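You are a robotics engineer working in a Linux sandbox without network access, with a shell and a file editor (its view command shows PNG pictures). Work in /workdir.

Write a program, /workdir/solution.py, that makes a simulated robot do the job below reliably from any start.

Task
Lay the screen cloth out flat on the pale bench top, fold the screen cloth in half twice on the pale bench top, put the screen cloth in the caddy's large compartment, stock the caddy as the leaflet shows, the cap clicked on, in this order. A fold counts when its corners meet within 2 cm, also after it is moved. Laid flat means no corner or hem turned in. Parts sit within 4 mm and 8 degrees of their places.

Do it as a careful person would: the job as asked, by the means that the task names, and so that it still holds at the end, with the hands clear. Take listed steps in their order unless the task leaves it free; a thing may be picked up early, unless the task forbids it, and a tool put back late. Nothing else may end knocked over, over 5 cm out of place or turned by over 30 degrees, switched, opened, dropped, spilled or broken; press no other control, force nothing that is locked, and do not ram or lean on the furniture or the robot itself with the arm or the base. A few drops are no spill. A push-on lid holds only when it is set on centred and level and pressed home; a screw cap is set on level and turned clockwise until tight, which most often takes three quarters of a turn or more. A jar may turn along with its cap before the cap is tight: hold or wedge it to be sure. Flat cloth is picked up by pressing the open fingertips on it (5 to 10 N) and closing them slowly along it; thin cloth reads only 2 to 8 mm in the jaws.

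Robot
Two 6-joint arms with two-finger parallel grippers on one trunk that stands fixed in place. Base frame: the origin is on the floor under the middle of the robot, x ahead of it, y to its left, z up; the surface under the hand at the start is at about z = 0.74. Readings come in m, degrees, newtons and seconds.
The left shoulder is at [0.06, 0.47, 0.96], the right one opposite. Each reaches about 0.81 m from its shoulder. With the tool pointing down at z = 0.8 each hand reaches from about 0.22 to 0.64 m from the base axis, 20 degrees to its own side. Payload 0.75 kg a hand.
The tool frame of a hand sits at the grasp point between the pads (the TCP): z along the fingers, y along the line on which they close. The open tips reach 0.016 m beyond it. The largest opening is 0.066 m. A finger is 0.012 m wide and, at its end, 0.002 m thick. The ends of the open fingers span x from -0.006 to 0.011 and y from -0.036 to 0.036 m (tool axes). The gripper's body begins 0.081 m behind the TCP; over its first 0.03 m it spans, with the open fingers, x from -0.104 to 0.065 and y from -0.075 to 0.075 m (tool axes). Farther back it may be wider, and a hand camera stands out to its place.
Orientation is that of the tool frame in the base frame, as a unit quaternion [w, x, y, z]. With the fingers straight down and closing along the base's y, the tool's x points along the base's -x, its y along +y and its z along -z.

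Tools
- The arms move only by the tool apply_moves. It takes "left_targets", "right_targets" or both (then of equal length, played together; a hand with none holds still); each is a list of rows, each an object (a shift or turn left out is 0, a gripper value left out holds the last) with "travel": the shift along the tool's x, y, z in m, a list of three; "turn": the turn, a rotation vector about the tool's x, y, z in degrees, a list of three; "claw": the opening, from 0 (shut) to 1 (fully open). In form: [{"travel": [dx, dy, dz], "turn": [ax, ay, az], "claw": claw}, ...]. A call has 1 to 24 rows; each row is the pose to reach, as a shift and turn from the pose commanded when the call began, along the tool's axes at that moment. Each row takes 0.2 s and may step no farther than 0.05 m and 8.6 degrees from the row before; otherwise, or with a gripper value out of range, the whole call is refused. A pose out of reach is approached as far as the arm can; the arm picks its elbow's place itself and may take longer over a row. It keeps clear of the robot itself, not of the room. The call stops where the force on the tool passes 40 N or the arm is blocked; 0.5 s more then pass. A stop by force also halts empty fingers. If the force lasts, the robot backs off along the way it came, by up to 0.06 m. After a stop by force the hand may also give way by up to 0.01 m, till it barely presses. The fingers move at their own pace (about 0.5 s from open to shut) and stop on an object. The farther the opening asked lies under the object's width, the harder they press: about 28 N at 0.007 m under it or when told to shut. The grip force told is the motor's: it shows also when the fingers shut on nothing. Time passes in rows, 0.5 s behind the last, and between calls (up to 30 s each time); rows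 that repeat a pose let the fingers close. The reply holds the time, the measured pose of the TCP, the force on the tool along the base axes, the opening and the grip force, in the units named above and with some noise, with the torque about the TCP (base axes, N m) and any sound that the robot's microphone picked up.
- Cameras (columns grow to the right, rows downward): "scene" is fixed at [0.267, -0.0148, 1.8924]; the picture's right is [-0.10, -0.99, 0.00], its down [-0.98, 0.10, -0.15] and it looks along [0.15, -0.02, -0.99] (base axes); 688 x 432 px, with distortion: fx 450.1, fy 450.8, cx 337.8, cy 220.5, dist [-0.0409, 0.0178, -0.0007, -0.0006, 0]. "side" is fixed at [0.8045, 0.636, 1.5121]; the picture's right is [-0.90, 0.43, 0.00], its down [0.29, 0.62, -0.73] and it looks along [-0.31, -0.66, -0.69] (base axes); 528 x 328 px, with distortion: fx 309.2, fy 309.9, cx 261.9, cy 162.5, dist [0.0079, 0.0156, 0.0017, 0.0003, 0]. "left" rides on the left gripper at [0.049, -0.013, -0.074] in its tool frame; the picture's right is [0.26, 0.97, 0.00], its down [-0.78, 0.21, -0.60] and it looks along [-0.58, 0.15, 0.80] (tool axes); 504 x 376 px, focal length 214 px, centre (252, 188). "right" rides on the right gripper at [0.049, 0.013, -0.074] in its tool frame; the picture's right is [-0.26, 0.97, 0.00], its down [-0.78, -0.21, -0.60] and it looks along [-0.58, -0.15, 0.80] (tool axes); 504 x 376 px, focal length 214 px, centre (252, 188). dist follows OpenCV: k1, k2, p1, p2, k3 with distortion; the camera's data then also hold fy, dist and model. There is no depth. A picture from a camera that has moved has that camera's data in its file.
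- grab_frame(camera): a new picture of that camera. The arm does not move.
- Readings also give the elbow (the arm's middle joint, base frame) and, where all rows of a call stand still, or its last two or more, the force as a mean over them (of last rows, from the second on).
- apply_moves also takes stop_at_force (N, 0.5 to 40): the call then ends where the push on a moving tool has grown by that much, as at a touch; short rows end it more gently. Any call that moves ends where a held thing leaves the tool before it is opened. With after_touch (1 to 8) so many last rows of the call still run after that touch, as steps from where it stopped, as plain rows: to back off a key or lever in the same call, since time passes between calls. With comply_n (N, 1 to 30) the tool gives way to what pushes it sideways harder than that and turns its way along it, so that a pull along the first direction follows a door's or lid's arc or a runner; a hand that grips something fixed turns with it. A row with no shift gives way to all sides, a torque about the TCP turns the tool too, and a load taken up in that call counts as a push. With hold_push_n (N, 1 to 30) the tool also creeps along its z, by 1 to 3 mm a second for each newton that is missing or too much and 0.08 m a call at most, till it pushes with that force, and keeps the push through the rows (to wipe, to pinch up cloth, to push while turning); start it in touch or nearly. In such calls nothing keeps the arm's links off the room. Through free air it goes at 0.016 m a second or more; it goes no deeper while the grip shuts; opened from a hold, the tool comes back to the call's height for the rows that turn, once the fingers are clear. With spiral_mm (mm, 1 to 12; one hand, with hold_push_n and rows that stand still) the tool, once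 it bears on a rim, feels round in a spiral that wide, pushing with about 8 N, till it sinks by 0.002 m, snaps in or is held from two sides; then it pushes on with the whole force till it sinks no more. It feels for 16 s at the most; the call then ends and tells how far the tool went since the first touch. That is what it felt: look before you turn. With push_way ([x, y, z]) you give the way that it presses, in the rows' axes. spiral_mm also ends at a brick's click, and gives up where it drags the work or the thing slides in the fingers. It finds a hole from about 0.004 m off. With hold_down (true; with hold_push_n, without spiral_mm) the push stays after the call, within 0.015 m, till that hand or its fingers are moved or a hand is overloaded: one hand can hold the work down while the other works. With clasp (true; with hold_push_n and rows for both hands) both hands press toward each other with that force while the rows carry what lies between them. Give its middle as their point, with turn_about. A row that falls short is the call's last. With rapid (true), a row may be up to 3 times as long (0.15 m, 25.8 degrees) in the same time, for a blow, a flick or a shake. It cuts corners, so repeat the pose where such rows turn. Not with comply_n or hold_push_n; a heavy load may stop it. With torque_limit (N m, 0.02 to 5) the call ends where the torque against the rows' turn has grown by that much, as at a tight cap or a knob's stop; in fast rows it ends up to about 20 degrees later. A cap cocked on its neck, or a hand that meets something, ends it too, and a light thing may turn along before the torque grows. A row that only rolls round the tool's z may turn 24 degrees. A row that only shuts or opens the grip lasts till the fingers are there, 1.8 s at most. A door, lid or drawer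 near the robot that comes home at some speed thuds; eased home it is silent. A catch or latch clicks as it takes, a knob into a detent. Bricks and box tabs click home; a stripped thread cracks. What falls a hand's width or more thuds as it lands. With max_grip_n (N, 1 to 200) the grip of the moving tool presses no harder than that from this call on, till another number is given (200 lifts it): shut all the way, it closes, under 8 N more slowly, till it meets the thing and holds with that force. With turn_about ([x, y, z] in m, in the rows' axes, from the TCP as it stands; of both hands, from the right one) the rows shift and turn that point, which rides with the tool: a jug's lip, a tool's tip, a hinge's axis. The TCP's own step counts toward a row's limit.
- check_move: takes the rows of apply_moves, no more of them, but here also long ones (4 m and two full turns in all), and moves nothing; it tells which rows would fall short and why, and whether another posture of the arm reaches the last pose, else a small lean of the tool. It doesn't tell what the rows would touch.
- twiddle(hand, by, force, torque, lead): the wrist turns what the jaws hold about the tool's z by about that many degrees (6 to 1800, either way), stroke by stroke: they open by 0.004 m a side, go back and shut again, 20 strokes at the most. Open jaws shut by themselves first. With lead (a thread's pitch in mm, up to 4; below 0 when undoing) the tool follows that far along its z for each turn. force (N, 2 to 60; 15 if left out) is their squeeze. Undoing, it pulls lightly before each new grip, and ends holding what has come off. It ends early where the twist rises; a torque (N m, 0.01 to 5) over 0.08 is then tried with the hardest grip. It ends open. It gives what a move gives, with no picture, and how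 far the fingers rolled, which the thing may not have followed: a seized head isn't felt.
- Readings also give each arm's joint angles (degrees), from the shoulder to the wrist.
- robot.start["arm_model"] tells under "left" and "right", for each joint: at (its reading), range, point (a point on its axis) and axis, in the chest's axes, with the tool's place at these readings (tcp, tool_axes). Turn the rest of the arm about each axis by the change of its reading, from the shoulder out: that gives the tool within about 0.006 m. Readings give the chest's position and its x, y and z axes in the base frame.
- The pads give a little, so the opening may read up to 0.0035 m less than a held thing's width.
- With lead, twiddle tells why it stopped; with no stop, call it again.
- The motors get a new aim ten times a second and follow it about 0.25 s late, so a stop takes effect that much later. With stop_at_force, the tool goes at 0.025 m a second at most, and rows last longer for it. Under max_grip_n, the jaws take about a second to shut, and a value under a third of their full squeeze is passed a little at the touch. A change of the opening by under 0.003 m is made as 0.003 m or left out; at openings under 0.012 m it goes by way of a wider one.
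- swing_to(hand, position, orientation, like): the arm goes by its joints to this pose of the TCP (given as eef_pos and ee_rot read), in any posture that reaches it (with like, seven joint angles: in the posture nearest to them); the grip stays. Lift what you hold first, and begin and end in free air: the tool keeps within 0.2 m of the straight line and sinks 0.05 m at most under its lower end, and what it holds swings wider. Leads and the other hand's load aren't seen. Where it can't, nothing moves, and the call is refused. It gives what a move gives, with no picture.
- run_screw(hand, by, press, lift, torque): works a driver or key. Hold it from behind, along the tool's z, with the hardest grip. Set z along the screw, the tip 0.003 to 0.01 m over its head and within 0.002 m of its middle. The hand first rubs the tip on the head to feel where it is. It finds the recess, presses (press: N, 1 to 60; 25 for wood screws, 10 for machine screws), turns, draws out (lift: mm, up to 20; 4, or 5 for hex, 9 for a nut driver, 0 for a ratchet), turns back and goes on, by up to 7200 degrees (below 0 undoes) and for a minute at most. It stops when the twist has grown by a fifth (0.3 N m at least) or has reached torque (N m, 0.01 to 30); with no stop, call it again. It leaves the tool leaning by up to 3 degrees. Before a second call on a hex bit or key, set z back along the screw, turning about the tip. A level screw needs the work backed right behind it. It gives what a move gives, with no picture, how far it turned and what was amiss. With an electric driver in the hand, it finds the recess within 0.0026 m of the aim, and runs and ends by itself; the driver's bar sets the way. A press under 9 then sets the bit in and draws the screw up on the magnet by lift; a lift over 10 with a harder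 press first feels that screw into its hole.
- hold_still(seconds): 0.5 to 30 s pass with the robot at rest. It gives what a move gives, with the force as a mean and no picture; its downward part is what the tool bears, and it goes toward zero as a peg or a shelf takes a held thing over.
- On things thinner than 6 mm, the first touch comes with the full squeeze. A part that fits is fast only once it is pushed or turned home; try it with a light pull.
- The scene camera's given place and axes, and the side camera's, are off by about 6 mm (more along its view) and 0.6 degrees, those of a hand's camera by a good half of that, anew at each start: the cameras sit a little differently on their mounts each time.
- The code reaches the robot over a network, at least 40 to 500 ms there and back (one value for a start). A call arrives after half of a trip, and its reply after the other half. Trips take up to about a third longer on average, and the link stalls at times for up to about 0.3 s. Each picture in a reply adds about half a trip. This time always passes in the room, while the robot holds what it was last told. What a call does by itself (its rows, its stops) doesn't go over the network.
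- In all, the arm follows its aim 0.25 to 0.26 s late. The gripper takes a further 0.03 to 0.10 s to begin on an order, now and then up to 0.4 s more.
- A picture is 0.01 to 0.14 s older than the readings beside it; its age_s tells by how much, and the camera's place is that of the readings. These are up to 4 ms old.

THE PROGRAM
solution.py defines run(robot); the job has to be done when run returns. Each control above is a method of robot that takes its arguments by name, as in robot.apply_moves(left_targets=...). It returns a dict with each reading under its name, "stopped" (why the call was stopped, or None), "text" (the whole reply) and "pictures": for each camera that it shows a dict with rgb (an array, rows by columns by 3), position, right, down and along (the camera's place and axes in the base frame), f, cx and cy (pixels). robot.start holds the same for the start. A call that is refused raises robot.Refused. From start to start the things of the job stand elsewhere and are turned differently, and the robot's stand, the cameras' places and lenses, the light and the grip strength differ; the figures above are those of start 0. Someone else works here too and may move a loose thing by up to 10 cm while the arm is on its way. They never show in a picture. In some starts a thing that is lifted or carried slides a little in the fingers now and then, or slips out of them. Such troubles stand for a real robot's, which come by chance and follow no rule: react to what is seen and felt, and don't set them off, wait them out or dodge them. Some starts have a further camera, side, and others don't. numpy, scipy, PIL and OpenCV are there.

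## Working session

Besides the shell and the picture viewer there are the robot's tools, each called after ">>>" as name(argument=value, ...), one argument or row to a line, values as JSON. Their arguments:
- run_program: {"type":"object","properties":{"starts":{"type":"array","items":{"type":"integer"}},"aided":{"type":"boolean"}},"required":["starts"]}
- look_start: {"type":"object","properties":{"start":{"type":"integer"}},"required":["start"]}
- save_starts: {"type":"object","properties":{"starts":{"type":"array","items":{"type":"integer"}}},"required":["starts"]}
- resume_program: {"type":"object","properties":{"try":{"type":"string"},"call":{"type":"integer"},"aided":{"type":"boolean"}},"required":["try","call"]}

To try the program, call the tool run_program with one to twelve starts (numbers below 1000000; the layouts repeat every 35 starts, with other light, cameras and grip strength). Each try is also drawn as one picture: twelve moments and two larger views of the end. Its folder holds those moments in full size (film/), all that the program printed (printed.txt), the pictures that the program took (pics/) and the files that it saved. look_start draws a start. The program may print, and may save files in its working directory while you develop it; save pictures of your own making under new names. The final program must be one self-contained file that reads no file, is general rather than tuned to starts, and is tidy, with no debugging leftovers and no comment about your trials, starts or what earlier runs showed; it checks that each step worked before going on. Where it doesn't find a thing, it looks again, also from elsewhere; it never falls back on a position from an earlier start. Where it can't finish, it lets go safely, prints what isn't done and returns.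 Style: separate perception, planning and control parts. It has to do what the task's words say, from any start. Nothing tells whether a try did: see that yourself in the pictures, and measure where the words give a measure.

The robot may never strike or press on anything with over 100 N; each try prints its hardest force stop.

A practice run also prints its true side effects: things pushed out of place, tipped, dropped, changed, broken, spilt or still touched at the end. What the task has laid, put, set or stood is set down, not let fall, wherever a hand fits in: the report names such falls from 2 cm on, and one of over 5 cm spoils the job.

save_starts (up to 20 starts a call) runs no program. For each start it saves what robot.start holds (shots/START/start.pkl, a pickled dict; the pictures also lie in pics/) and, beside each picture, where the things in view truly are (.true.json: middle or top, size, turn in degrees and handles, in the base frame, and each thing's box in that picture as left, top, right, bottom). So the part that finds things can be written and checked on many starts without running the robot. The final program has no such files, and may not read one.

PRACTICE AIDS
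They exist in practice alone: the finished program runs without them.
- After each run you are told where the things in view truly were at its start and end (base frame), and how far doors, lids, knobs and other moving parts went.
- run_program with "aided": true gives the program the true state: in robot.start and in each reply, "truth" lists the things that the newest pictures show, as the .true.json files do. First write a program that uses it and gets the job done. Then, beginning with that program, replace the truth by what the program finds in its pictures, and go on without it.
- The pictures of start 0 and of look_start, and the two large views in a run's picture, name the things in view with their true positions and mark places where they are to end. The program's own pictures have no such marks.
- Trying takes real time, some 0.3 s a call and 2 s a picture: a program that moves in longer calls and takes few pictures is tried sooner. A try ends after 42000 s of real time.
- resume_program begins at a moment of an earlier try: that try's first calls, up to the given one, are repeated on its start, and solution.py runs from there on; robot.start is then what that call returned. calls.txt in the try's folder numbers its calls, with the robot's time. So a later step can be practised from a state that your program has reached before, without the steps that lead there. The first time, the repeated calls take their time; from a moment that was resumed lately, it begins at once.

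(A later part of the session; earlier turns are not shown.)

```bash
cd /workdir; cat src/23_things_view.py; cat dev/t13.py; cat dev/dbg.py
```

```text
# ======================================================================================
# Perception: rigid things, found by drawing them into the picture where they fit best
# ======================================================================================

PALETTE = {     # tints, as tints() gives them
    "wood": [(0, 0, 0), (0.01, 0.02, -0.3)],
    "cloth": [(0.02, 0.5, -0.05), (0.02, 0.3, -0.05), (0.04, 0.55, -0.5)],
    "tray": [(-0.35, -0.09, -0.1), (-0.28, -0.13, 0.05), (-0.3, -0.05, -0.7)],
    "grey": [(-0.15, -0.31, -0.4), (-0.12, -0.25, -0.52), (-0.17, -0.34, -1.0), (-0.11, -0.25, -1.2)],
    "white": [(-0.11, -0.24, 0.15), (-0.1, -0.2, -0.12)],
    "blue": [(-0.45, -0.42, -0.45), (-0.7, -0.52, -0.15), (-0.42, -0.45, 0.0), (-0.3, -0.39, 0.1)],
    "green": [(-0.6, 0.2, -0.12), (-0.45, 0.13, -0.05), (-0.36, 0.03, 0.08), (-0.55, 0.17, -0.6)],
    "red": [(0.88, -0.08, -1.0), (0.65, -0.08, -0.8)],
    "orange": [(0.12, 0.25, -0.5)],
    "dark": [(0.02, -0.14, -0.42), (0.02, -0.12, -0.8), (0.0, -0.15, -1.4)]}
TINT_WEIGHTS = np.array([1.0, 1.0, 0.3], np.float32)
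CIRCLE = np.array([direction(angle) for angle in range(0, 360, 15)])


def colour_match(view, colour):
    """From 1 where a pixel has this colour to -1 where it has another; 0 where the fingers are in the way."""
    if "distances" not in view.cache:
        tint = tints(view).astype(np.float32)
        view.cache["distances"] = {name: np.min([length((tint - np.float32(shade)) * TINT_WEIGHTS) for shade in shades], 0)
                                   for name, shades in PALETTE.items()}
    if colour not in view.cache:
        distances = view.cache["distances"]
        other = np.min([distance for name, distance in distances.items() if name != colour], 0)
        match = np.clip(2 * (other - distances[colour]) / (other + distances[colour] + 1e-6), -1, 1)
        view.cache[colour] = np.where(view.hidden, 0, match).astype(np.float32)
    return view.cache[colour]


def finger_mask(view, mount, opening):
    """The pixels that a hand's own fingers cover."""
    mask = np.zeros(view.rgb.shape[:2], np.uint8)
    for sign in (-1, 1):
        points = [[x, sign * y, 0.0148 - rise] for rise in (0, 0.03, 0.07)
                  for x in (-0.0011 - 0.18 * rise, 0.0087 + 0.21 * rise) for y in (opening / 2, opening / 2 + 0.0021 + 0.41 * rise)]
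        cv2.fillConvexPoly(mask, cv2.convexHull(view.project(np.array(points), mount).astype(np.int32)), 1)
    return grow(mask, 3)


def drawing(view, pieces, zoom):
    """Convex pieces (points, colour) as the camera would see them: their numbers from 1 on, and the top left pixel."""
    outlines = [view.project(points).clip(-60, max(view.rgb.shape) + 60) for points, _ in pieces]
    low, high = np.floor(np.vstack(outlines).min(0)) - 1, np.vstack(outlines).max(0) + 2
    labels = np.zeros(((high - low)[::-1] * zoom).astype(int), np.uint8)
    for i in np.argsort([-length(points.mean(0) - view.pose.place) for points, _ in pieces]):
        cv2.fillConvexPoly(labels, cv2.convexHull(((outlines[i] - low) * zoom * 16).astype(np.int32)), int(i) + 1, 8, 4)
    return labels, low


def agreement(view, pieces):
    """How many more pixels speak for the pieces than against them, and how many they cover."""
    size = np.ptp(view.project(np.vstack([points for points, _ in pieces])), axis=0).max()
    zoom = float(np.clip(200 / (size + 1), 0.4, 4).round(1))
    labels, low = drawing(view, pieces, zoom)
    window = np.array([[1 / zoom, 0, low[0]], [0, 1 / zoom, low[1]]])
    total = covered = 0.0
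    for i, (_, colour) in enumerate(pieces):
        if colour:
            match = cv2.warpAffine(colour_match(view, colour), window, labels.shape[::-1],
                                   flags=cv2.INTER_LINEAR | cv2.WARP_INVERSE_MAP)[labels == i + 1]
            total, covered = total + match.sum(), covered + np.count_nonzero(match)
    return total / zoom ** 2, covered / zoom ** 2


def climb(score, start, steps, rounds=2):
    """The values near start for which the score is highest."""
    start, steps = np.array(start, float), np.array(steps, float)
    for scale in (1.0, 0.4)[:rounds]:
        simplex = scale * np.vstack([np.zeros(len(start)), np.eye(len(start))])
        start = start + steps * minimize(lambda x: -score(start + steps * x), simplex[0], method="Nelder-Mead",
                                         options={"initial_simplex": simplex, "xatol": 0.04, "fatol": np.inf}).x
    return start


@dataclass(frozen=True)
class Part:
    """A part that is round about its axis. Bands are (height, radius, height, radius) in mm, and a colour."""
    name: str
    bands: tuple
    telltales: tuple              # the bands whose colours give it away
    grip_height: float
    grip_width: float
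    crisp: float                  # how clearly its edges show at the least when it is in its place
    lying_tilt: float = 90.0
    leans: tuple = (0, 12, 22, 30, 38, 45, 52)          # the angles to its axis at which the fingers may come
    soft: tuple = ()              # the bands that give in a grip

    @property
    def height(self):
        return self.bands[-1][2] / 1000

    @property
    def profile(self):
        return np.array([band[:4] for band in self.bands]).reshape(-1, 2) / 1000

    @property
    def rings(self):
        """The heights and radii at which it ends, steps in or out, or changes colour."""
        rings = [self.bands[0][:2], self.bands[-1][2:4]]
        for below, above in zip(self.bands, self.bands[1:]):
            if abs(below[3] - above[1]) > 0.9:
                rings += [below[2:4], above[:2]]
            elif below[4] != above[4]:
                rings.append(above[:2])
        return np.array(rings) / 1000


BOTTLE = Part("screen cleaner", ((0, 17.6, 23, 18, None), (23, 18, 76.6, 18, "blue"), (76.6, 18, 86, 18, "white"),
                                 (86, 18, 90.5, 14.2, "white"), (90.5, 11.2, 103, 11.2, "white"),
                                 (103, 6.6, 118, 6.5, "white")), (1, 4), 0.064, 0.036, 0.42)
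CAP = Part("pump cap", ((0, 13, 31, 13, "blue"),), (0,), 0.022, 0.027, 0.64)
BRUSH = Part("dusting brush", ((0, 8, 12, 8, None), (12, 8, 64.3, 8, "orange"), (64.3, 8.3, 79.2, 8.3, None),
                               (79.2, 7.5, 104, 12, "dark"), (104, 12, 112, 8.6, "dark")), (1, 4), 0.058, 0.016, 0.53, 88,
             (38, 45, 52))
TUBE = Part("swab tube", ((0, 13, 34, 13, "white"), (34, 13, 74, 13, "green"), (74, 13, 78.7, 13, None),
                          (78.7, 13.4, 90, 13.4, "green")), (3,), 0.07, 0.027, 0.58)
BULB = Part("air bulb", ((0, 15, 18.4, 15, "red"), (18.4, 15, 33, 22.5, "red"), (33, 22.5, 46, 25, "red"),
                         (46, 25, 62, 20.5, "red"), (62, 20.5, 78, 7.5, "red"), (78, 5.4, 122, 1.8, "dark")),
            (3,), 0.051, 0.05, 0.58, 78, soft=(1, 2, 3))
PARTS = (BOTTLE, CAP, BRUSH, TUBE, BULB)


@dataclass
class Sighting:
    """Where a part is. The score tells which share of its picture bears that out, less the share against."""
    part: Part
    foot: np.ndarray
    axis: np.ndarray
    score: float = 0.0

    def at(self, height):
        return self.foot + np.multiply.outer(height, self.axis)

    @property
    def middle(self):
        return self.at(self.part.height / 2)

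    @property
    def tilt(self):
        return float(np.degrees(np.arccos(np.clip(self.axis[2], -1, 1))))

    @property
    def standing(self):
        return self.tilt < 45

    def carried(self, start, goal):
        """Where the part gets to as the hand that holds it goes from one pose to another."""
        return Sighting(self.part, goal.point(start.local(self.foot)), goal.axes @ start.axes.T @ self.axis)

    def balls(self):
        heights = np.linspace(0, self.part.height, 9)
        radii = np.interp(heights, *self.part.profile.T)
        return np.c_[self.at(np.clip(heights, radii, np.maximum(self.part.height - radii, radii))), radii]

    def solids(self):
        if self.standing:
            return [Solid(self.foot[:2], self.at(high / 1000)[2], max(near, far) / 1000) for _, near, high, far, _ in self.part.bands]
        radius = self.part.profile[:, 1].max()
        return [Solid(self.middle[:2], self.middle[2] + radius, radius, (self.part.height / 2, 0), heading(self.axis))]

    def pieces(self):
        across = unit(np.cross(self.axis, [0.31, 0.83, 0.47]))
        circle = CIRCLE @ np.array([across, np.cross(self.axis, across)])
        rings = [self.at(height) + radius * circle for height, radius in self.part.profile]
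        return [(np.vstack(rings[2 * i:2 * i + 2]), band[4]) for i, band in enumerate(self.part.bands)]

    def edges(self, eye):
        """Points on the edges that the part shows to an eye, and the ways in which the edges run there."""
        level = (eye - self.foot) @ self.axis
        towards = eye - self.at(level)
        frame = np.array([unit(towards), np.cross(self.axis, unit(towards))])
        spoke = lambda angle: np.stack([np.cos(angle), np.sin(angle)], -1) @ frame
        points, ways = [], []
        for (low, near), (high, far) in np.delete(self.part.profile.reshape(-1, 2, 2), self.part.soft, 0):
            slope, heights = (far - near) / (high - low), np.arange(low + 0.001, high, 0.002)
            grazing = (near + slope * (level - low)) / length(towards)
            for angle in (np.arccos(grazing), -np.arccos(grazing)) if abs(grazing) < 1 else ():
                points.append(self.at(heights) + np.outer(near + slope * (heights - low), spoke(angle)))
                ways.append(np.tile(self.axis + slope * spoke(angle), (len(heights), 1)))
        for height, radius in self.part.rings:
            angles = np.arange(0, 2 * np.pi, 0.0015 / radius)
            points.append(self.at(height) + radius * spoke(angles))
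            ways.append(spoke(angles + np.pi / 2))
        points, ways = np.vstack(points), np.vstack(ways)
        rays = points[:, None] + unit(eye - points)[:, None] * np.geomspace(0.001, 0.1, 12)[:, None] - self.foot
        heights = rays @ self.axis
        within = np.interp(heights, *self.part.profile.T, left=0, right=0) - length(rays - heights[..., None] * self.axis)
        shown = (within < 0.0002).all(1)
        return points[shown], ways[shown]

    def scored(self, view):
        total, covered = agreement(view, self.pieces())
        self.score = total / max(covered, 30)
        return self


def resting(part, middle, floor, bearing=None):
    """A part with its middle over a place: standing, or lying with its top towards the bearing."""
    axis = UP if bearing is None else rot_z(bearing) @ rot_y(part.lying_tilt) @ UP
    lowest = (part.profile @ [axis[2], -length(axis[:2])]).min()
    return Sighting(part, at_height(middle[:2] - axis[:2] * part.height / 2, floor - lowest), axis)


def fit_resting(view, guess, floor):
    count = 2 if guess.standing else 3
    place = lambda x: resting(guess.part, x[:2], floor, *x[2:])
    best = climb(lambda x: agreement(view, place(x).pieces())[0], [*guess.middle[:2], heading(guess.axis)][:count],
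                 [0.004, 0.004, 10][:count])
    return place(best).scored(view)


def shown_edges(view, sighting, above=0.0):
    """The pixels and normals of a part's edges in a picture, from some height up, and the weight of those not shown."""
    points, ways = sighting.edges(view.pose.place)
    pixels = view.project(points)
    shown = view.inside(pixels, 2) & (sample(view.hidden, pixels) == 0) & (points[:, 2] > above)
    return pixels[shown], normals_of(pixels[shown], view.project(points[shown] + 0.0005 * ways[shown])), 0.1 * (~shown).sum()


def crispness(view, sighting, scale, above=0.0, fewest=10):
    """From 0 to 1: how clearly the picture has the part's edges, within scale pixels. Too few edges count as missing."""
    if ("logs", scale) not in view.cache:
        view.cache["logs", scale] = log_colours(view.rgb, 0.7 * scale) * np.float32([1.5, 1.5, 1.0])
    pixels, normals, unseen = shown_edges(view, sighting, above)
    if not len(pixels):
        return 0.0
    one, other = remap(view.cache["logs", scale], np.float32([pixels + scale * normals, pixels - scale * normals]))
    contrast = length(one - other)
    return float((contrast / (contrast + 0.15)).sum() / max(len(pixels) + unseen, fewest))


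def fit_edges(view, moved, steps, starts, above=0.0):
    """The sighting, of all that moved gives for values of about the size of steps, whose edges and colours show best."""
    steps, fewest = np.array(steps), max(0.9 * len(shown_edges(view, moved(starts[0]), above)[0]), 10)
    merit = lambda x, scale: crispness(view, moved(x), scale, above, fewest) - 0.006 * np.log1p((x / steps) ** 2).sum()
    with_colour = lambda x, scale: merit(x, scale) + 0.2 * moved(x).scored(view).score
    starts = starts[:1] + [x for rank in (merit, with_colour) for x in sorted(starts[1:], key=lambda x: -rank(x, 3))[:3]]
    fits = [climb(lambda x: merit(x, 1), climb(lambda x: merit(x, 3), start, steps, 1), steps / 2, 1) for start in starts]
    best = moved(max(fits, key=lambda x: with_colour(x, 1)))
    return replace(best, score=crispness(view, best, 1, above, fewest))


def fit_held(view, guess, hand, again=True):
    """A part between the pads: it may have slid, turned about the line on which they close, or tipped a little across it."""
    def moved(x):
        turn = turn_matrix(np.radians(x[3] * hand.axes[:, 1] + x[4] * np.cross(hand.axes[:, 1], guess.axis)))
        return Sighting(guess.part, hand.place + turn @ (guess.foot - hand.place + hand.axes @ x[:3]), turn @ guess.axis)

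    slides = [np.r_[-slide / 1000 * UP @ hand.axes, turn, tip] for slide in (*range(0, 41, 4), -4, -8, -12, -16)
              for turn in (0, -5, 5, -11, 11, -18, 18, -27, 27) for tip in ([0] if slide > 5 or guess.part.soft else (0, -3.5, 3.5))]
    seen = fit_edges(view.unmasked(), moved, [0.002, 0.001, 0.002, 2, 0.7 if guess.part.soft else 1.5], slides)
    if again and length(seen.foot - guess.foot) > 0.006:
        return fit_held(view, seen, hand, again=False)
    return replace(seen, axis=guess.axis) if seen.axis @ guess.axis > np.cos(np.radians(3)) else seen


def fit_seated(view, guess, above):
    """A part that should stand in its place, though maybe a little aslant or too high."""
    moved = lambda x: Sighting(guess.part, guess.foot + x[:3], unit(guess.axis + np.r_[np.radians(x[3:]), 0]))
    starts = [[x, y, 0, 0, 0] for x in (0, -0.004, 0.004) for y in (0, -0.004, 0.004)]
    return fit_edges(view, moved, [0.002, 0.002, 0.001, 1, 1], starts, above)


def guesses_at(view, part, floor_at):
    """Ways in which a part could stand or lie where one of its telltale colours shows."""
    for low, _, high, radius, colour in (part.bands[i] for i in part.telltales):
        least = 0.5 * (radius / 1000 * view.focal[0] / (view.pose.place[2] - BENCH_Z)) ** 2
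        _, _, stats, centres = cv2.connectedComponentsWithStats((colour_match(view, colour) > 0.2).astype(np.uint8))
        sized = (stats[1:, cv2.CC_STAT_AREA] > least) & (stats[1:, cv2.CC_STAT_AREA] < 400 * least)
        for pixel, bearing in itertools.product(centres[1:][sized], [None, *range(0, 360, 30)]):
            band = resting(part, np.zeros(2), BENCH_Z, bearing).at((low + high) / 2000)
            middle = (view.on_plane(pixel, band[2]) - band)[:2]
            if floor_at(middle):
                yield resting(part, middle, floor_at(middle), bearing)


def edges_tell(view, sighting, scale=2):
    """The crispness in a picture of a hand's camera; from afar it tells nothing either way."""
    return 0.5 if view.joints is None else crispness(view, sighting, scale)


def find_part(view, part, floor_at, expected):
    """The best fit of a part, standing or lying, wherever floor_at gives a floor for it; None if there is none."""
    guesses = sorted(guesses_at(view, part, floor_at), key=lambda guess: -guess.scored(view).score)
    best = [guess for guess in guesses if guess.standing][:3] + [guess for guess in guesses if not guess.standing][:3]
    fits = [fit_resting(view, guess, floor_at(guess.middle)) for guess in best + expected if floor_at(guess.middle)]
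    merit = lambda fit: agreement(view, fit.pieces())[0] * fit.score * (1.0 if fit.standing else 0.75)
    fits = sorted((fit for fit in fits if fit.score > 0.1 and edges_tell(view, fit) > 0.38), key=lambda fit: merit(fit) * edges_tell(view, fit) ** 4)
    rivals = [fit for fit in fits if length(fit.middle - fits[-1].middle) < 0.012]      # a lying cap has a standing one's outline
    return max(rivals, key=lambda fit: merit(fit) * edges_tell(view, fit, 1) ** 8, default=None)


def hide(view, sighting, margin=2):
    """The same picture with a part's pixels taken out of account."""
    labels, low = drawing(view, sighting.pieces(), 1)
    covered = cv2.warpAffine(labels, np.c_[np.eye(2), low], view.rgb.shape[1::-1], flags=cv2.INTER_NEAREST) > 0
    return view.without(grow(covered, margin))


def find_parts(view, floor_at, parts, known, least):
    """Sightings by part. What one part explains is not used for the next, for the cap is as blue as the label."""
    found = {}
    for part in parts:
        sighting = find_part(view, part, floor_at, [known[part]] if part in known else [])
        if sighting and (sighting.score > least or edges_tell(view, sighting) > 0.63):
            found[part] = sighting
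            view = hide(view, sighting)
    return found


def fit_box(view, box, colour):
    """A box on the bench, moved and turned to where its colour is."""
    moved = lambda x: replace(box, middle=x[:2], yaw=x[2])
    pieces = lambda x: [(moved(x).corners(), colour)]
    best = climb(lambda x: agreement(view, pieces(x))[0], [*box.middle, box.yaw], [0.008, 0.008, 3])
    total, covered = agreement(view, pieces(best))
    return moved(best), total / max(covered, 1)


def find_box(view, box, colour, floor_at):
    """The best fit of a box of known size anywhere on the bench; None if there is none."""
    grid, fits = Grid(np.array([0.15, -0.8]), np.array([0.8, 0.6]), 0.004), []
    match = remap(colour_match(view, colour), grid.pixels(view, box.top)) * (floor_at(grid.xy) > 0)
    for patch in blobs(shrink(grow(match > 0.1, 3), 5), smallest=box.half[0] * box.half[1] / grid.cell ** 2)[:3]:
        middle, _, angle = cv2.minAreaRect(grid.xy[patch].astype(np.float32))
        fits += [fit_box(view, replace(box, middle=np.array(middle), yaw=wrap(angle, 90) + turn), colour) for turn in (0, 90)]
    on_wood = lambda fit: sample(wood_mask(view), view.project(at_height(fit.border(0.025), BENCH_Z))).mean()
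    merits = [score * on_wood(fit) for fit, score in fits]
    return fits[np.argmax(merits)][0] if max(merits, default=0) > 0.12 else None


def find_bench_corner(view):
    """The near left corner of the bench top."""
    grid = Grid(np.array([0.05, -0.4]), np.array([0.7, 0.75]), 0.002)
    wood = remap(wood_mask(view), grid.pixels(view))
    edge = lambda shares: int(np.cumsum(shares - 0.3).argmax())
    front = edge(wood[:, grid.xy[0, :, 1] < 0.3].mean(1))
    left = grid.shape[1] - 1 - edge(wood[:front].mean(0)[::-1])
    return grid.xy[front, left]
class Enough(Exception): pass
FILM+=['ridge']; CAP_T=3200
ORDER=[None]
def f1(rig,bench):
    grips=needed(plan_first_fold(rig.errors,bench))[0]; key,tw=bar_between(grips); F=tc()
    r=np.argsort(F[:,:2]@direction(key[3])); f=lambda i:F[i,:2]@direction(key[3]+90); o=sorted(r[:2],key=f)+sorted(r[2:],key=f)   # Lb Lt Rb Rt
    ORDER[0]=[o[3],o[2],o[0],o[1]]; log('FLATZ',mm(F[ORDER[0],2]-BENCH_Z),'bar',round(key[3])); fold_once(rig,bench)
def mid_hook(bench): layers(bench,ORDER[0]); LAST[0]=bench.cloth
def q(k):
    def g(bench):
        if LAST[0] is not bench.cloth: layers(bench,ORDER[0])
        LAST[0]=bench.cloth; return OLD[k][2](bench)
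    return g
OLD=list(CLOTH_STEPS); LAST=[None]
for k in (1,2,3,4): CLOTH_STEPS[k]=(OLD[k][0],f1 if k==1 else OLD[k][1],q(k))
_spread=spread_once
def spread_once(rig,*a):
    if rig.reply['t']>CAP_T: raise Enough()
    return _spread(rig,*a)
_run=run
def run(robot):
    try: _run(robot)
    except Exception: log(traceback.format_exc())
    log('real',time.time()-T0)
import pickle, time, os, traceback
from PIL import Image
np.set_printoptions(precision=4, suppress=True, linewidth=250)
T0=time.time(); NP=[0]; RIG=[None]; TRUTH={}
def mm(a): return np.round(1000*np.asarray(a,float),1).tolist()
def log(*a):
    r=RIG[0]
    with open('log.txt','a') as f: print('[%d t%.0f]'%(r.robot.n,r.reply['t']) if r else '',*a,file=f)
def thing(rig,name): return TRUTH.get(name)
def true_part(rig,part):
    t=TRUTH.get(part.name)
    return 'TRUE(%s foot %.1f tilt %s%s)'%(mm(t['centre'][:2]),1000*t['foot_top_z'][0],t['tilt'],'' if t['n']==rig.robot.n else ' old') if t else 'TRUE?'
def shot(view,tag,pieces=(),k=1):
    im=np.ascontiguousarray(np.clip(view.rgb,0,255).astype(np.uint8))
    for P,c in pieces: cv2.polylines(im,[cv2.convexHull((view.project(P).clip(-2000,2000)*16).astype(np.int32))],True,(255,0,255),1,cv2.LINE_AA,4)
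    Image.fromarray(im).save('s%03d_%s.jpg'%(RIG[0].robot.n,tag),quality=92)
def pack(v): return dict(rgb=np.clip(v.rgb+0.5,0,255).astype(np.uint8),place=v.pose.place,axes=v.pose.axes,focal=v.focal,centre=v.centre,dist=v.distortion,hidden=v.hidden)
def state(rig):
    return dict(scene=(rig.scene_pose.place,rig.scene_pose.axes),arms={s:dict(e=a.errors.values,cmd=(a.command.place,a.command.axes),aim=a.aim,way=a.way,trim=a.trim,opening=a.opening) for s,a in rig.arms.items()})
def load_state(rig,name):
    d=pickle.load(open(name,'rb')); rig.scene_pose=Pose(*d['scene'])
    for s,a in rig.arms.items():
        v=d['arms'][s]; a.errors.values=v['e']; a.command=Pose(*v['cmd']); a.aim=v['aim']; a.way=v['way']; a.trim=v['trim']; a.opening=v['opening']; a.in_step=True
    rig.robot.n=d['n']; return d
class Counted:
    def __init__(s,robot,base=0): s._r=robot; s.n=base; s.start=robot.start; s.Refused=robot.Refused; s.note(robot.start)
    def note(s,r):
        for t in r.get('truth') or []: TRUTH[t['name']]={**t,'n':s.n}
    def __getattr__(s,k):
        f=getattr(s._r,k)
        def g(**kw):
            r=f(**kw); s.n+=1; s.note(r); L=r['text'].split('\n'); i=[j for j,l in enumerate(L) if l.startswith('chest axes')]
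            note=[l for l in L[i[0]+1:] if not l.startswith('stops so far')] if i else []
            if note or r.get('stopped'): log('NOTE',k,' | '.join(note)[:400],'STOPPED',r.get('stopped'),{a:b for a,b in r.items() if 'sound' in a or 'hear' in a})
            return r
        return g
def begin(robot,path=None):
    rig=RIG[0]=Rig(Counted(robot))
    if path: rig.extra=load_state(rig,'/workdir/runs/'+path)
    return rig
def checkpoint(rig,name,**extra):
    rig.take(rig.robot.hold_still(seconds=0.5))
    pickle.dump({**state(rig),'n':rig.robot.n,**extra},open(name+'.pkl','wb')); log('CHECKPOINT',name,'real %.0f'%(time.time()-T0))
def top_view(view,marks=(),lo=(0.2,-0.6),hi=(0.75,0.5),cell=0.0015,outline=None):
    g=Grid(np.array(lo),np.array(hi),cell); im=np.clip(cv2.remap(view.rgb.astype(np.float32),g.pixels(view),None,cv2.INTER_CUBIC),0,255).astype(np.uint8)
    if outline is not None: cv2.polylines(im,[(g.index(outline.points)[:,::-1]*16).astype(np.int32)],True,(0,0,255),1,cv2.LINE_AA,4)
    for k,m in enumerate(marks):
        p=tuple(int(v) for v in g.index(np.array(m))[::-1]); cv2.circle(im,p,3,(255,0,0),1); cv2.putText(im,str(k),(p[0]+4,p[1]-4),0,.4,(255,0,0),1)
    return im
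def top(rig,tag,view=None,extra=(),**kw):
    view=view or rig.look('scene'); c=TRUTH.get('screen cloth') or {}
    Image.fromarray(top_view(view,list(c.get('own_corners',[]))+list(extra),**kw)).save('s%03d_%s_top.jpg'%(rig.robot.n,tag),quality=92)
    return view
def keep(view,tag,h=None):
    rig=RIG[0]; d=dict(view=pack(view),truth={k:v for k,v in TRUTH.items()},n=rig.robot.n)
    if h is not None:
        hand=h.arm.pose; g=h.held.carried(h.grip,hand)
        d.update(part=h.part.name,side=h.side,hand=(hand.place,hand.axes),guess=(g.foot,g.axis),width=h.arm.width,seated=[p.name for p in h.bench.seated],caddy=(h.bench.caddy.middle,h.bench.caddy.yaw))
    pickle.dump(d,open('k%03d_%s.pkl'%(rig.robot.n,tag),'wb'))
def tc():
    t=TRUTH.get('screen cloth'); return np.array(t['own_corners'])
def clog(tag):
    t=TRUTH.get('screen cloth')
    if t: C=tc(); log(tag,'corners',np.round(C*1000).astype(int).tolist(),'gaps',np.round(1000*length(C[:,None]-C[None])[np.triu_indices(4,1)]).astype(int).tolist(),'open',t['lies_open'],'top',t['top_z'],'' if t['n']==RIG[0].robot.n else 'old')
def csnap(scene,bench,tag,extra=()):
    rig=RIG[0]; o=bench.cloth; clog(tag)
    if o is None: return
    l,b=o.sides(); log(tag,'area %.3f'%(o.area/CLOTH_SIDE**2),'sides',mm(l),'bulge',mm(b),'miss',mm(-o.depth(o.full_corners())),'FLAT' if lies_flat(o) else '')
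    top(rig,tag,scene,lo=bench.place(-0.02,1.04),hi=bench.place(0.46,0.08),cell=0.0016)
    pickle.dump(dict(view=pack(scene),outline=o.points,truth=dict(TRUTH),held=np.array(extra),corner=bench.corner,tray=(bench.tray.middle,bench.tray.yaw),caddy=(bench.caddy.middle,bench.caddy.yaw)),open('c%03d_%s.pkl'%(rig.robot.n,tag),'wb'))
FILM=[]
def film(rig,tag,cams):
    if tag in FILM:
        for c in cams:
            try: shot(rig.look(c),tag+'_'+c[0])
            except rig.robot.Refused: pass
        clog(tag)
def rejoin(robot,path,n):
    rig=begin(robot,path); rig.robot.n=n
    for s in SIDES: rig.arms[s].lost_command(); rig.arms[s].opening=rig.arms[s].width; rig.resume(s)
    return rig
SNAPS=itertools.count()
def stage_hook(rig,bench,k): checkpoint(rig,'st%d_%d'%(k,rig.robot.n+1),faces=bench.fold_faces)
def layers(bench,order):
    C=tc()*1000; m,inw=bench.cloth.side_facing(bench.fold_faces); m=m*1000; rt=np.array([inw[1],-inw[0]])
    log('LAYERS u',np.round((C[order,:2]-m)@inw).astype(int),'v',np.round((C[order,:2]-m)@rt).astype(int),'z',np.round(C[order,2]-740).astype(int),'max %.0f'%length(C[:,None]-C[None]).max(),'top',TRUTH['screen cloth']['top_z'],'share %.2f'%(4*bench.cloth.share),mm(bench.cloth.box()))
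def layer_order():
    C=tc(); r=np.argsort(C[:,1]); R=sorted(r[:2],key=lambda i:C[i,2]); L=sorted(r[2:],key=lambda i:C[i,2]); return [R[1],R[0],L[0],L[1]]
def mid_hook(bench): pass
USE_TRUTH=[False]
def rise_hook(rig,bench,view,corner,yaw,seen):
    shot(view,'peek'); z=None; i=None
    if 'screen cloth' in TRUTH:
        C=tc(); m=length(C[:,:2]-corner)<0.06; z=C[m,2]-BENCH_Z; i=(corner-C[m,:2])@direction(yaw)
    log('RISE',mm(seen.rise),'true',None if z is None else mm(z),'pointed','%s%s'%('P' if seen.pointed else 'b','S' if seen.shaded else 'l'),'in',None if i is None else mm(i),'lack',mm(-bench.cloth.depth(corner)[0]),'yaw %.0f share %.2f'%(yaw,bench.cloth.share))
    pickle.dump(dict(view=pack(view),truth=dict(TRUTH),outline=bench.cloth.points,corner=corner,out=direction(yaw),scene=rig.scene_pose.place,sview=pack(bench.scene)),open('p%03d.pkl'%rig.robot.n,'wb'))

def lee(o): return round(1000*next((l for l in np.arange(-0.009,0.03,0.0005) if lies_folded(o,2,l)),0.099),1)

LOOKED=[None]
_see_spread=see_spread
def see_spread(view,corner,way):
    if RIG[0]: pickle.dump(dict(views={'top':pack(view)},truth=dict(TRUTH),corner=corner,sview=pack(view)),open('v%04d.pkl'%RIG[0].robot.n,'wb'))
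    return _see_spread(view,corner,way)
```

```bash
cd /workdir; cat src/52_part_skills.py; cat src/64_fold_jobs.py
```

```text
# ======================================================================================
# Control: taking, carrying and seating parts
# ======================================================================================

PART_GRIP = 16                    # N: enough to carry and seat a part, and gentle on the cap and the bulb
NUDGES = [(-0.7, 0), (-3, 0), (-1, 2), (-1, -2), (1.8, 0),      # mm away from the shoulder and across, to find a hole
          (1, 3), (1, -3), (-4, 3), (-4, -3)]


class Handler:
    """One hand's work on one part, from the first look to letting go."""

    def __init__(self, rig, bench, part, plan):
        self.rig, self.bench, self.part, self.plan = rig, bench, part, plan
        self.side, self.arm = plan.side, rig.arms[plan.side]
        self.grip = self.held = self.view = None          # the part is at self.held with the hand at self.grip
        self.crispest = 0.5                               # how clearly it has shown there at best

    def pose_for(self, foot):
        return pose_to_put(self.grip, self.held, Sighting(self.part, foot, UP), self.plan.put_yaw)

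    @property
    def foot(self):
        return self.held.carried(self.grip, self.arm.pose).foot

    def check_hold(self):
        if self.arm.width < self.part.grip_width * 0.6 or "left the" in (self.rig.reply["stopped"] or ""):
            self.held = None
            raise Mishap(f"the {self.part.name} is not in the fingers")

    def go(self, path):
        stopped = self.rig.play({self.side: path})["stopped"]
        self.check_hold()
        if stopped or length(self.arm.pose.tip - self.arm.goal.tip) > 0.025:
            self.rig.resume(self.side)
            raise Mishap(f"the hand fell short: {stopped}")

    def go_to(self, pose, speed=0.08):
        self.go(straight(self.arm.goal, pose, speed))

    def take(self):
        """Look once more from close by, then grip the part."""
        rig, plan, expected = self.rig, self.plan, self.bench.loose[self.part]
        rig.fetch(self.side, drawn_back(grasp_pose(expected, plan.take_yaw, plan.lean)), FULL_OPENING)
        seen = self.bench.update_from_hand(rig.look(self.side), self.part)
        log('take', self.part.name, plan.side, plan.lean, plan.take_yaw, plan.put_yaw, 'seen', seen and (mm(seen.foot), round(seen.tilt), round(float(seen.score), 2)), true_part(rig, self.part))  #D
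        if seen is None:
            del self.bench.loose[self.part]
            raise Mishap(f"the {self.part.name} is not where it was")
        if length(seen.middle - expected.middle) > 0.012 or seen.axis @ expected.axis < 0.96:
            raise Mishap(f"the {self.part.name} has moved")
        pose = grasp_pose(seen, plan.take_yaw, plan.lean)
        if rig.move(self.side, drawn_back(pose), pose, speed=0.12, opening=wide_opening(self.part))["stopped"]:
            raise Mishap(f"the hand met something on its way to the {self.part.name}")
        rig.settle(self.side)
        if length(self.arm.pose.tip - pose.tip) > 0.004:
            raise Mishap(f"the hand does not get to the {self.part.name}")
        across = self.arm.pose.axes[:, 1]
        self.grip, self.held = self.arm.pose, replace(seen, foot=seen.foot + across * ((self.arm.pose.place - seen.middle) @ across))
        rig.grip({self.side: 0.0}, rows=1, max_grip_n=PART_GRIP)
        log('gripped', self.arm.width, true_part(rig, self.part))  #D
        self.check_hold()
        del self.bench.loose[self.part]

    def lift(self):
        """Raise the part to carrying height, upright."""
        if self.held.standing:
            self.go_to(self.arm.goal.shifted(UP * (CARRY_Z - self.held.foot[2])))
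        else:
            self.go(self.checked(raising_path(self.arm.errors, self.grip, self.held, self.bench.solids())))
        self.inspect()
        if self.foot[2] < CARRY_Z - 0.006:
            self.go_to(self.arm.goal.shifted(UP * (CARRY_Z - self.foot[2])))
            self.inspect()

    def checked(self, path):
        if path is None:
            raise Mishap(f"there is no way to carry the {self.part.name}")
        return path

    def inspect(self):
        """See how the part sits in the fingers now, and give the picture without it."""
        self.view, hand = self.rig.look(self.side), self.arm.pose
        guess = self.held.carried(self.grip, hand)
        keep(self.view, 'held', self)  #D
        seen = fit_held(self.view, guess, hand)
        log('inspect', 'shift', mm(hand.local(seen.foot) - hand.local(guess.foot)), 'tilt %.1f' % seen.tilt, 'score %.2f' % seen.score, 'foot', mm(seen.foot), 'w', self.arm.width, true_part(self.rig, self.part))  #D
        shot(self.view, 'held', seen.pieces())  #D
        if seen.score < 0.8 * self.crispest:
            raise Mishap(f"the {self.part.name} sits badly in the fingers")
        self.grip, self.held, self.crispest = hand, seen, max(seen.score, self.crispest)
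        return hide(self.view, seen, margin=4)

    def carry(self, pose):
        hand = self.arm.goal
        self.go(self.checked(carry_path(self.arm.errors, hand, self.held.carried(self.grip, hand), pose, self.bench.solids())))

    def lower(self, deepest):
        """Go down by small steps till the hand lags behind because the part bears on something."""
        for _ in range(int(deepest / 0.003)):
            if self.arm.pose.tip[2] - self.arm.goal.tip[2] > 0.0015:
                break
            self.go_to(self.arm.goal.shifted(-UP * 0.003), speed=0.02)

    def let_go(self):
        self.rig.grip({self.side: narrow_opening(self.part)}, rows=3)
        self.held = None
        self.rig.withdraw(self.side)

    def set_down(self, foot):
        """Stand the part on the bench, and see that it stays up."""
        self.carry(self.pose_for(at_height(foot, CARRY_Z)))
        self.inspect()
        self.go_to(self.pose_for(foot + UP * 0.016))
        self.inspect()
        self.rig.ease_down(self.side, self.pose_for(foot + UP * 0.004))
        self.go_to(self.pose_for(foot - UP * 0.002), speed=0.02)
        self.lower(0.012)
        log('down', mm(self.arm.pose.tip - self.arm.goal.tip), self.arm.force, true_part(self.rig, self.part))  #D
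        self.bench.loose[self.part] = resting(self.part, foot, foot[2])
        self.let_go()
        self.bench.update_from_hand(self.rig.look(self.side), self.part)
        log('set', mm(foot), true_part(self.rig, self.part))  #D

    def stand_up(self):
        self.lift()
        self.set_down(self.plan.goal.foot)

    def lay_down(self):
        """Take a lying part to where it can be stood up."""
        pose = grasp_pose(self.plan.goal, self.plan.put_yaw, self.plan.lean)
        self.go_to(self.arm.goal.shifted(UP * 0.045))
        self.carry(pose.shifted(UP * 0.045))
        self.go_to(pose, speed=0.05)
        self.bench.loose[self.part] = self.plan.goal
        self.let_go()

    def find_socket(self):
        """Bring the part beside its socket and see where the middle of its rim is."""
        bench = self.bench
        above = self.pose_for(at_height(bench.seat(self.part).foot, OVER_CADDY_Z))
        self.carry(peeping_pose(self.arm.errors, bench, self.grip, self.held, self.view, above, bench.solids()))
        view = bench.without_seated(self.inspect())
        caddy, shine = fit_sockets(view, bench.caddy, self.part, [part for part in SOCKETS if part not in bench.seated])
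        log('socket', mm(caddy.middle - bench.caddy.middle), 'shine %.2f' % shine, 'share %.2f' % rim_in_view(view, caddy, self.part).mean(), mm(caddy.place(SOCKETS[self.part][0])))  #D
        shot(view, 'socket', [(rim_points(caddy, self.part), None)])  #D
        if shine < 0.1:
            raise Mishap(f"the socket of the {self.part.name} cannot be seen")
        bench.note_caddy(caddy)
        return rim_points(caddy, self.part).mean(0)

    def find_collar(self):
        """Bring the cap over the bottle and see where the middle of the bottle's collar is."""
        bottle = self.bench.seat(BOTTLE)
        beside = bottle.at(BOTTLE.height + 0.016) + 0.06 * unit(at_height(self.foot - bottle.foot, 0))
        if self.foot[2] < bottle.at(COLLAR)[2]:
            self.carry(self.pose_for(at_height(beside, OVER_CADDY_Z + 0.04)))
            self.go_to(self.pose_for(beside))
        self.go_to(self.pose_for(bottle.at(BOTTLE.height + 0.016)))
        seen = fit_seated(self.inspect(), bottle, CADDY.top)
        log('bottle', mm(seen.at(COLLAR)), '%.2f tilt %.1f' % (seen.score, seen.tilt), true_part(self.rig, BOTTLE))  #D
        shot(self.view, 'bottle', seen.pieces())  #D
        if seen.score < 0.4:
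            raise Mishap(f"the {BOTTLE.name} cannot be seen in its socket")
        self.go_to(self.pose_for(seen.at(BOTTLE.height + 0.008)))
        return seen.at(COLLAR)

    def gets_down(self, rim, depth):
        """Lower the part's foot so far below a rim; False if the hand lags behind."""
        self.go_to(self.pose_for(rim - UP * depth), speed=0.03)
        log('sunk', depth, mm(self.foot - rim), self.arm.force, true_part(self.rig, self.part))  #D
        return self.foot[2] < rim[2] - depth + min(depth / 2, 0.006)

    def sink(self, find_hole, depths):
        """Lower the part's foot into a hole by stages, trying round about if it bears on the rim."""
        for nudge in NUDGES:
            hole = find_hole()
            aim = hole + rot_z(heading(hole - SHOULDER[self.side])) @ at_height(nudge, 0) / 1000
            aim += at_height(0.0015 * self.arm.goal.axes[:, 2], 0)       # seen aslant, the foot seems too far ahead
            self.go_to(self.pose_for(aim + UP * 0.015))
            self.inspect()
            self.rig.ease_down(self.side, self.pose_for(aim + UP * 0.003))
            log('above', mm(self.foot - hole), true_part(self.rig, self.part))  #D
            if all(self.gets_down(aim, depth) for depth in depths):
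                return
            self.go_to(self.pose_for(aim + UP * 0.022))
        raise Mishap(f"the {self.part.name} does not go in")

    def seat(self):
        """Stand the part in its socket."""
        self.lift()
        self.sink(self.find_socket, (0.009, 0.015, SOCKETS[self.part][1] - LINING + 0.001))
        self.let_go()

    def put_on_bottle(self):
        """Set the cap on the bottle's collar."""
        self.lift()
        self.sink(self.find_collar, [0.009])
        self.go_to(self.arm.goal.shifted(-UP * 0.003), speed=0.03)
        self.let_go()


def press_cap(rig, top):
    """Press on the top of the cap with the right hand's shut fingers; True if it clicks."""
    arm, radial = rig.arms["right"], heading(top - SHOULDER["right"])
    pose = reaching(arm.errors, top + at_height(0.005 * direction(radial), 0.0), radial, tilt=6)
    push = -UP - at_height(0.35 * direction(radial), 0)             # the soft arm gives outwards
    rig.fetch("right", pose.shifted(UP * 0.04), 0.0)
    rig.move("right", pose.shifted(UP * 0.016))
    rig.ease_down("right", pose.shifted(UP * 0.004))
    rig.move("right", pose, speed=0.02)
    idle = arm.force[2]
    for depth in np.arange(0.01, 0.085, 0.008):
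        stopped = rig.move("right", pose.shifted(push * depth), speed=0.03)["stopped"]
        log('press', round(depth, 3), mm(arm.pose.tip - pose.tip), arm.force, true_part(rig, CAP))  #D
        if stopped or "snap" in rig.heard or abs(arm.force[2] - idle) > 30 or length(arm.pose.tip - pose.tip) > 0.009:
            break
    rig.move("right", pose, pose.shifted(UP * 0.02), speed=0.05)
    rig.withdraw("right")
    return "snap" in rig.heard


# ======================================================================================
# The job: folding the cloth and putting it in the caddy
# ======================================================================================

FOLD_LEEWAY = 0.0045              # with more than this in its outline, a fold's corners are likely over 2 cm apart
FOLDED_RISE = 0.0145              # how far its top corner may stand above the bench
SURE_GAP = 0.018                  # corners that seem no farther apart than this surely meet


def fold_once(rig, bench):
    grips, paths, way = needed(plan_first_fold(rig.errors, bench))
    pinch(rig, grips)
    follow(rig, paths)
    slip_out(rig, SIDES)
    bench.fold_faces = direction(way)


def straighten_fold(rig, bench):
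    """Pull out the ridge that a pinch has left in the doubled cloth."""
    for _ in range(2):
        if abs(bench.cloth.share - 0.5) < 0.08 and (pull := plan_fold_pull(rig.errors, bench)):
            draw_along(rig, *pull[1:])
            log('DID fp')  #D
            look_at_cloth(rig, bench)
    if not lies_folded(bench.cloth, 1, 0.001):
        raise Mishap("the first fold has been upset")


def raise_ridge(rig, bench, tries=4):
    """Have both hands hold a ridge along the line of the second fold; give their paths from there, and the heading of those."""
    first, grips, paths, way = needed(plan_second_fold(rig.errors, bench))
    try:
        draw_ridge(rig, "left", first, grips["left"], choosy=tries > 1)
        take_ridge(rig, "right", grips["right"], choosy=tries > 1)
        return paths, way
    except Mishap as mishap:
        log('MISHAP', mishap)  #D
        if tries == 1:
            raise
    recover(rig, bench)
    straighten_fold(rig, bench)
    return raise_ridge(rig, bench, tries - 1)


def fold_again(rig, bench):
    paths, way = raise_ridge(rig, bench)
    film(rig, "both", ["side"])  #D
    follow(rig, paths)
    slip_out(rig, SIDES)
    bench.fold_faces = direction(way)


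def draw_by_spine(rig, bench, stations):
    closing, path = needed(plan_spine_draw(rig.errors["right"], bench, stations, rig.arms["right"].misses))
    scoop(rig, "right", closing)
    follow(rig, {"right": path})
    slip_out(rig, ["right"])
    rig.move("right", rig.arms["right"].goal.shifted(UP * (SAFE_Z - rig.arms["right"].goal.tip[2])))
    bench.fold_faces = direction(bench.caddy.yaw - 90)


def even_out(rig, bench):
    draw_by_spine(rig, bench, UP_TO_CADDY)
    look_at_cloth(rig, bench)
    mid_hook(bench)  #D
    bench.top_rise = peek(rig, bench, open_corner(bench)).top_rise if lies_quartered(bench, 0.0005) else np.inf


def look_at_tips(rig, bench):
    """See from above how far apart the corners lie in the caddy."""
    corner, yaw = open_corner(bench), bench.caddy.yaw
    above, below = needed(hand_path(rig.errors["right"], [[*corner, z, yaw, 0] for z in (SAFE_Z, BENCH_Z + 0.07)]))
    return see_spread(look_from(rig, "right", above, below), corner, yaw + 45)


def put_in_caddy(rig, bench):
    draw_by_spine(rig, bench, INTO_CADDY)
    look_at_cloth(rig, bench)
    mid_hook(bench)  #D
    bench.tip_spread = look_at_tips(rig, bench) if lies_in_caddy(bench, 0.002) else np.inf
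    log('SPREAD', mm(bench.tip_spread), 'rise', mm(bench.top_rise))  #D


def lies_quartered(bench, leeway=0.0):
    return lies_folded(bench.cloth, 2, bench.fold_leeway + leeway)


def corners_meet(bench):
    return lies_quartered(bench, 0.002) and lies_clear(bench) and bench.top_rise < FOLDED_RISE + 0.7 * bench.fold_leeway


def lies_in_caddy(bench, leeway):
    return lies_quartered(bench, leeway - bench.fold_leeway / 2) and bench.compartment().beside(bench.cloth.points).max() < 0.004


def corners_meet_in_caddy(bench):
    return np.hypot(bench.tip_spread, max(bench.top_rise, 0.007)) < SURE_GAP + 0.7 * bench.fold_leeway


CLOTH_STEPS = [     # what is to be done, how, and what shows that it is done
    ("lay the cloth out flat", lay_flat, lambda bench: lies_flat(bench.cloth, CURL)),
    ("fold it in half", fold_once, lambda bench: lies_folded(bench.cloth, 1)),
    ("fold it in half again", fold_again, partial(lies_quartered, leeway=0.006)),
    ("make its corners meet", even_out, corners_meet),
    ("put it in the caddy", put_in_caddy, corners_meet_in_caddy)]


def do_step(rig, bench, index):
    """Do a step on the cloth; give whether it worked. After a mishap it is tried again if the cloth still lies as before."""
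    _, step, shows = CLOTH_STEPS[index]
    for _ in range(4):
        try:
            step(rig, bench)
            look_at_cloth(rig, bench)
            log('STEP', CLOTH_STEPS[index][0], shows(bench), mm(bench.cloth.box()), 'lee', lee(bench.cloth))  #D
            return shows(bench)
        except Mishap as mishap:
            log('MISHAP', CLOTH_STEPS[index][0], mishap)  #D
            recover(rig, bench)
            if index and not CLOTH_STEPS[index - 1][2](bench):
                break
    return False


def put_cloth_away(rig, bench, done):
    """Go through the steps on the cloth, noting them in a list. If one fails, the work on the cloth begins anew.
    Only a fold that is surely good is kept at first; after many failures, also one that is likely to be."""
    look_at_cloth(rig, bench)
    for failures in range(30):
        bench.fold_leeway = FOLD_LEEWAY * np.clip((failures - 2) / 11, 0, 1)
        while do_step(rig, bench, len(done)):
            done.append(CLOTH_STEPS[len(done)][0])
            stage_hook(rig, bench, len(done))  #D
            if len(done) == len(CLOTH_STEPS):
                return
        done.clear()
    raise Trouble("the folds do not come out right")
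```

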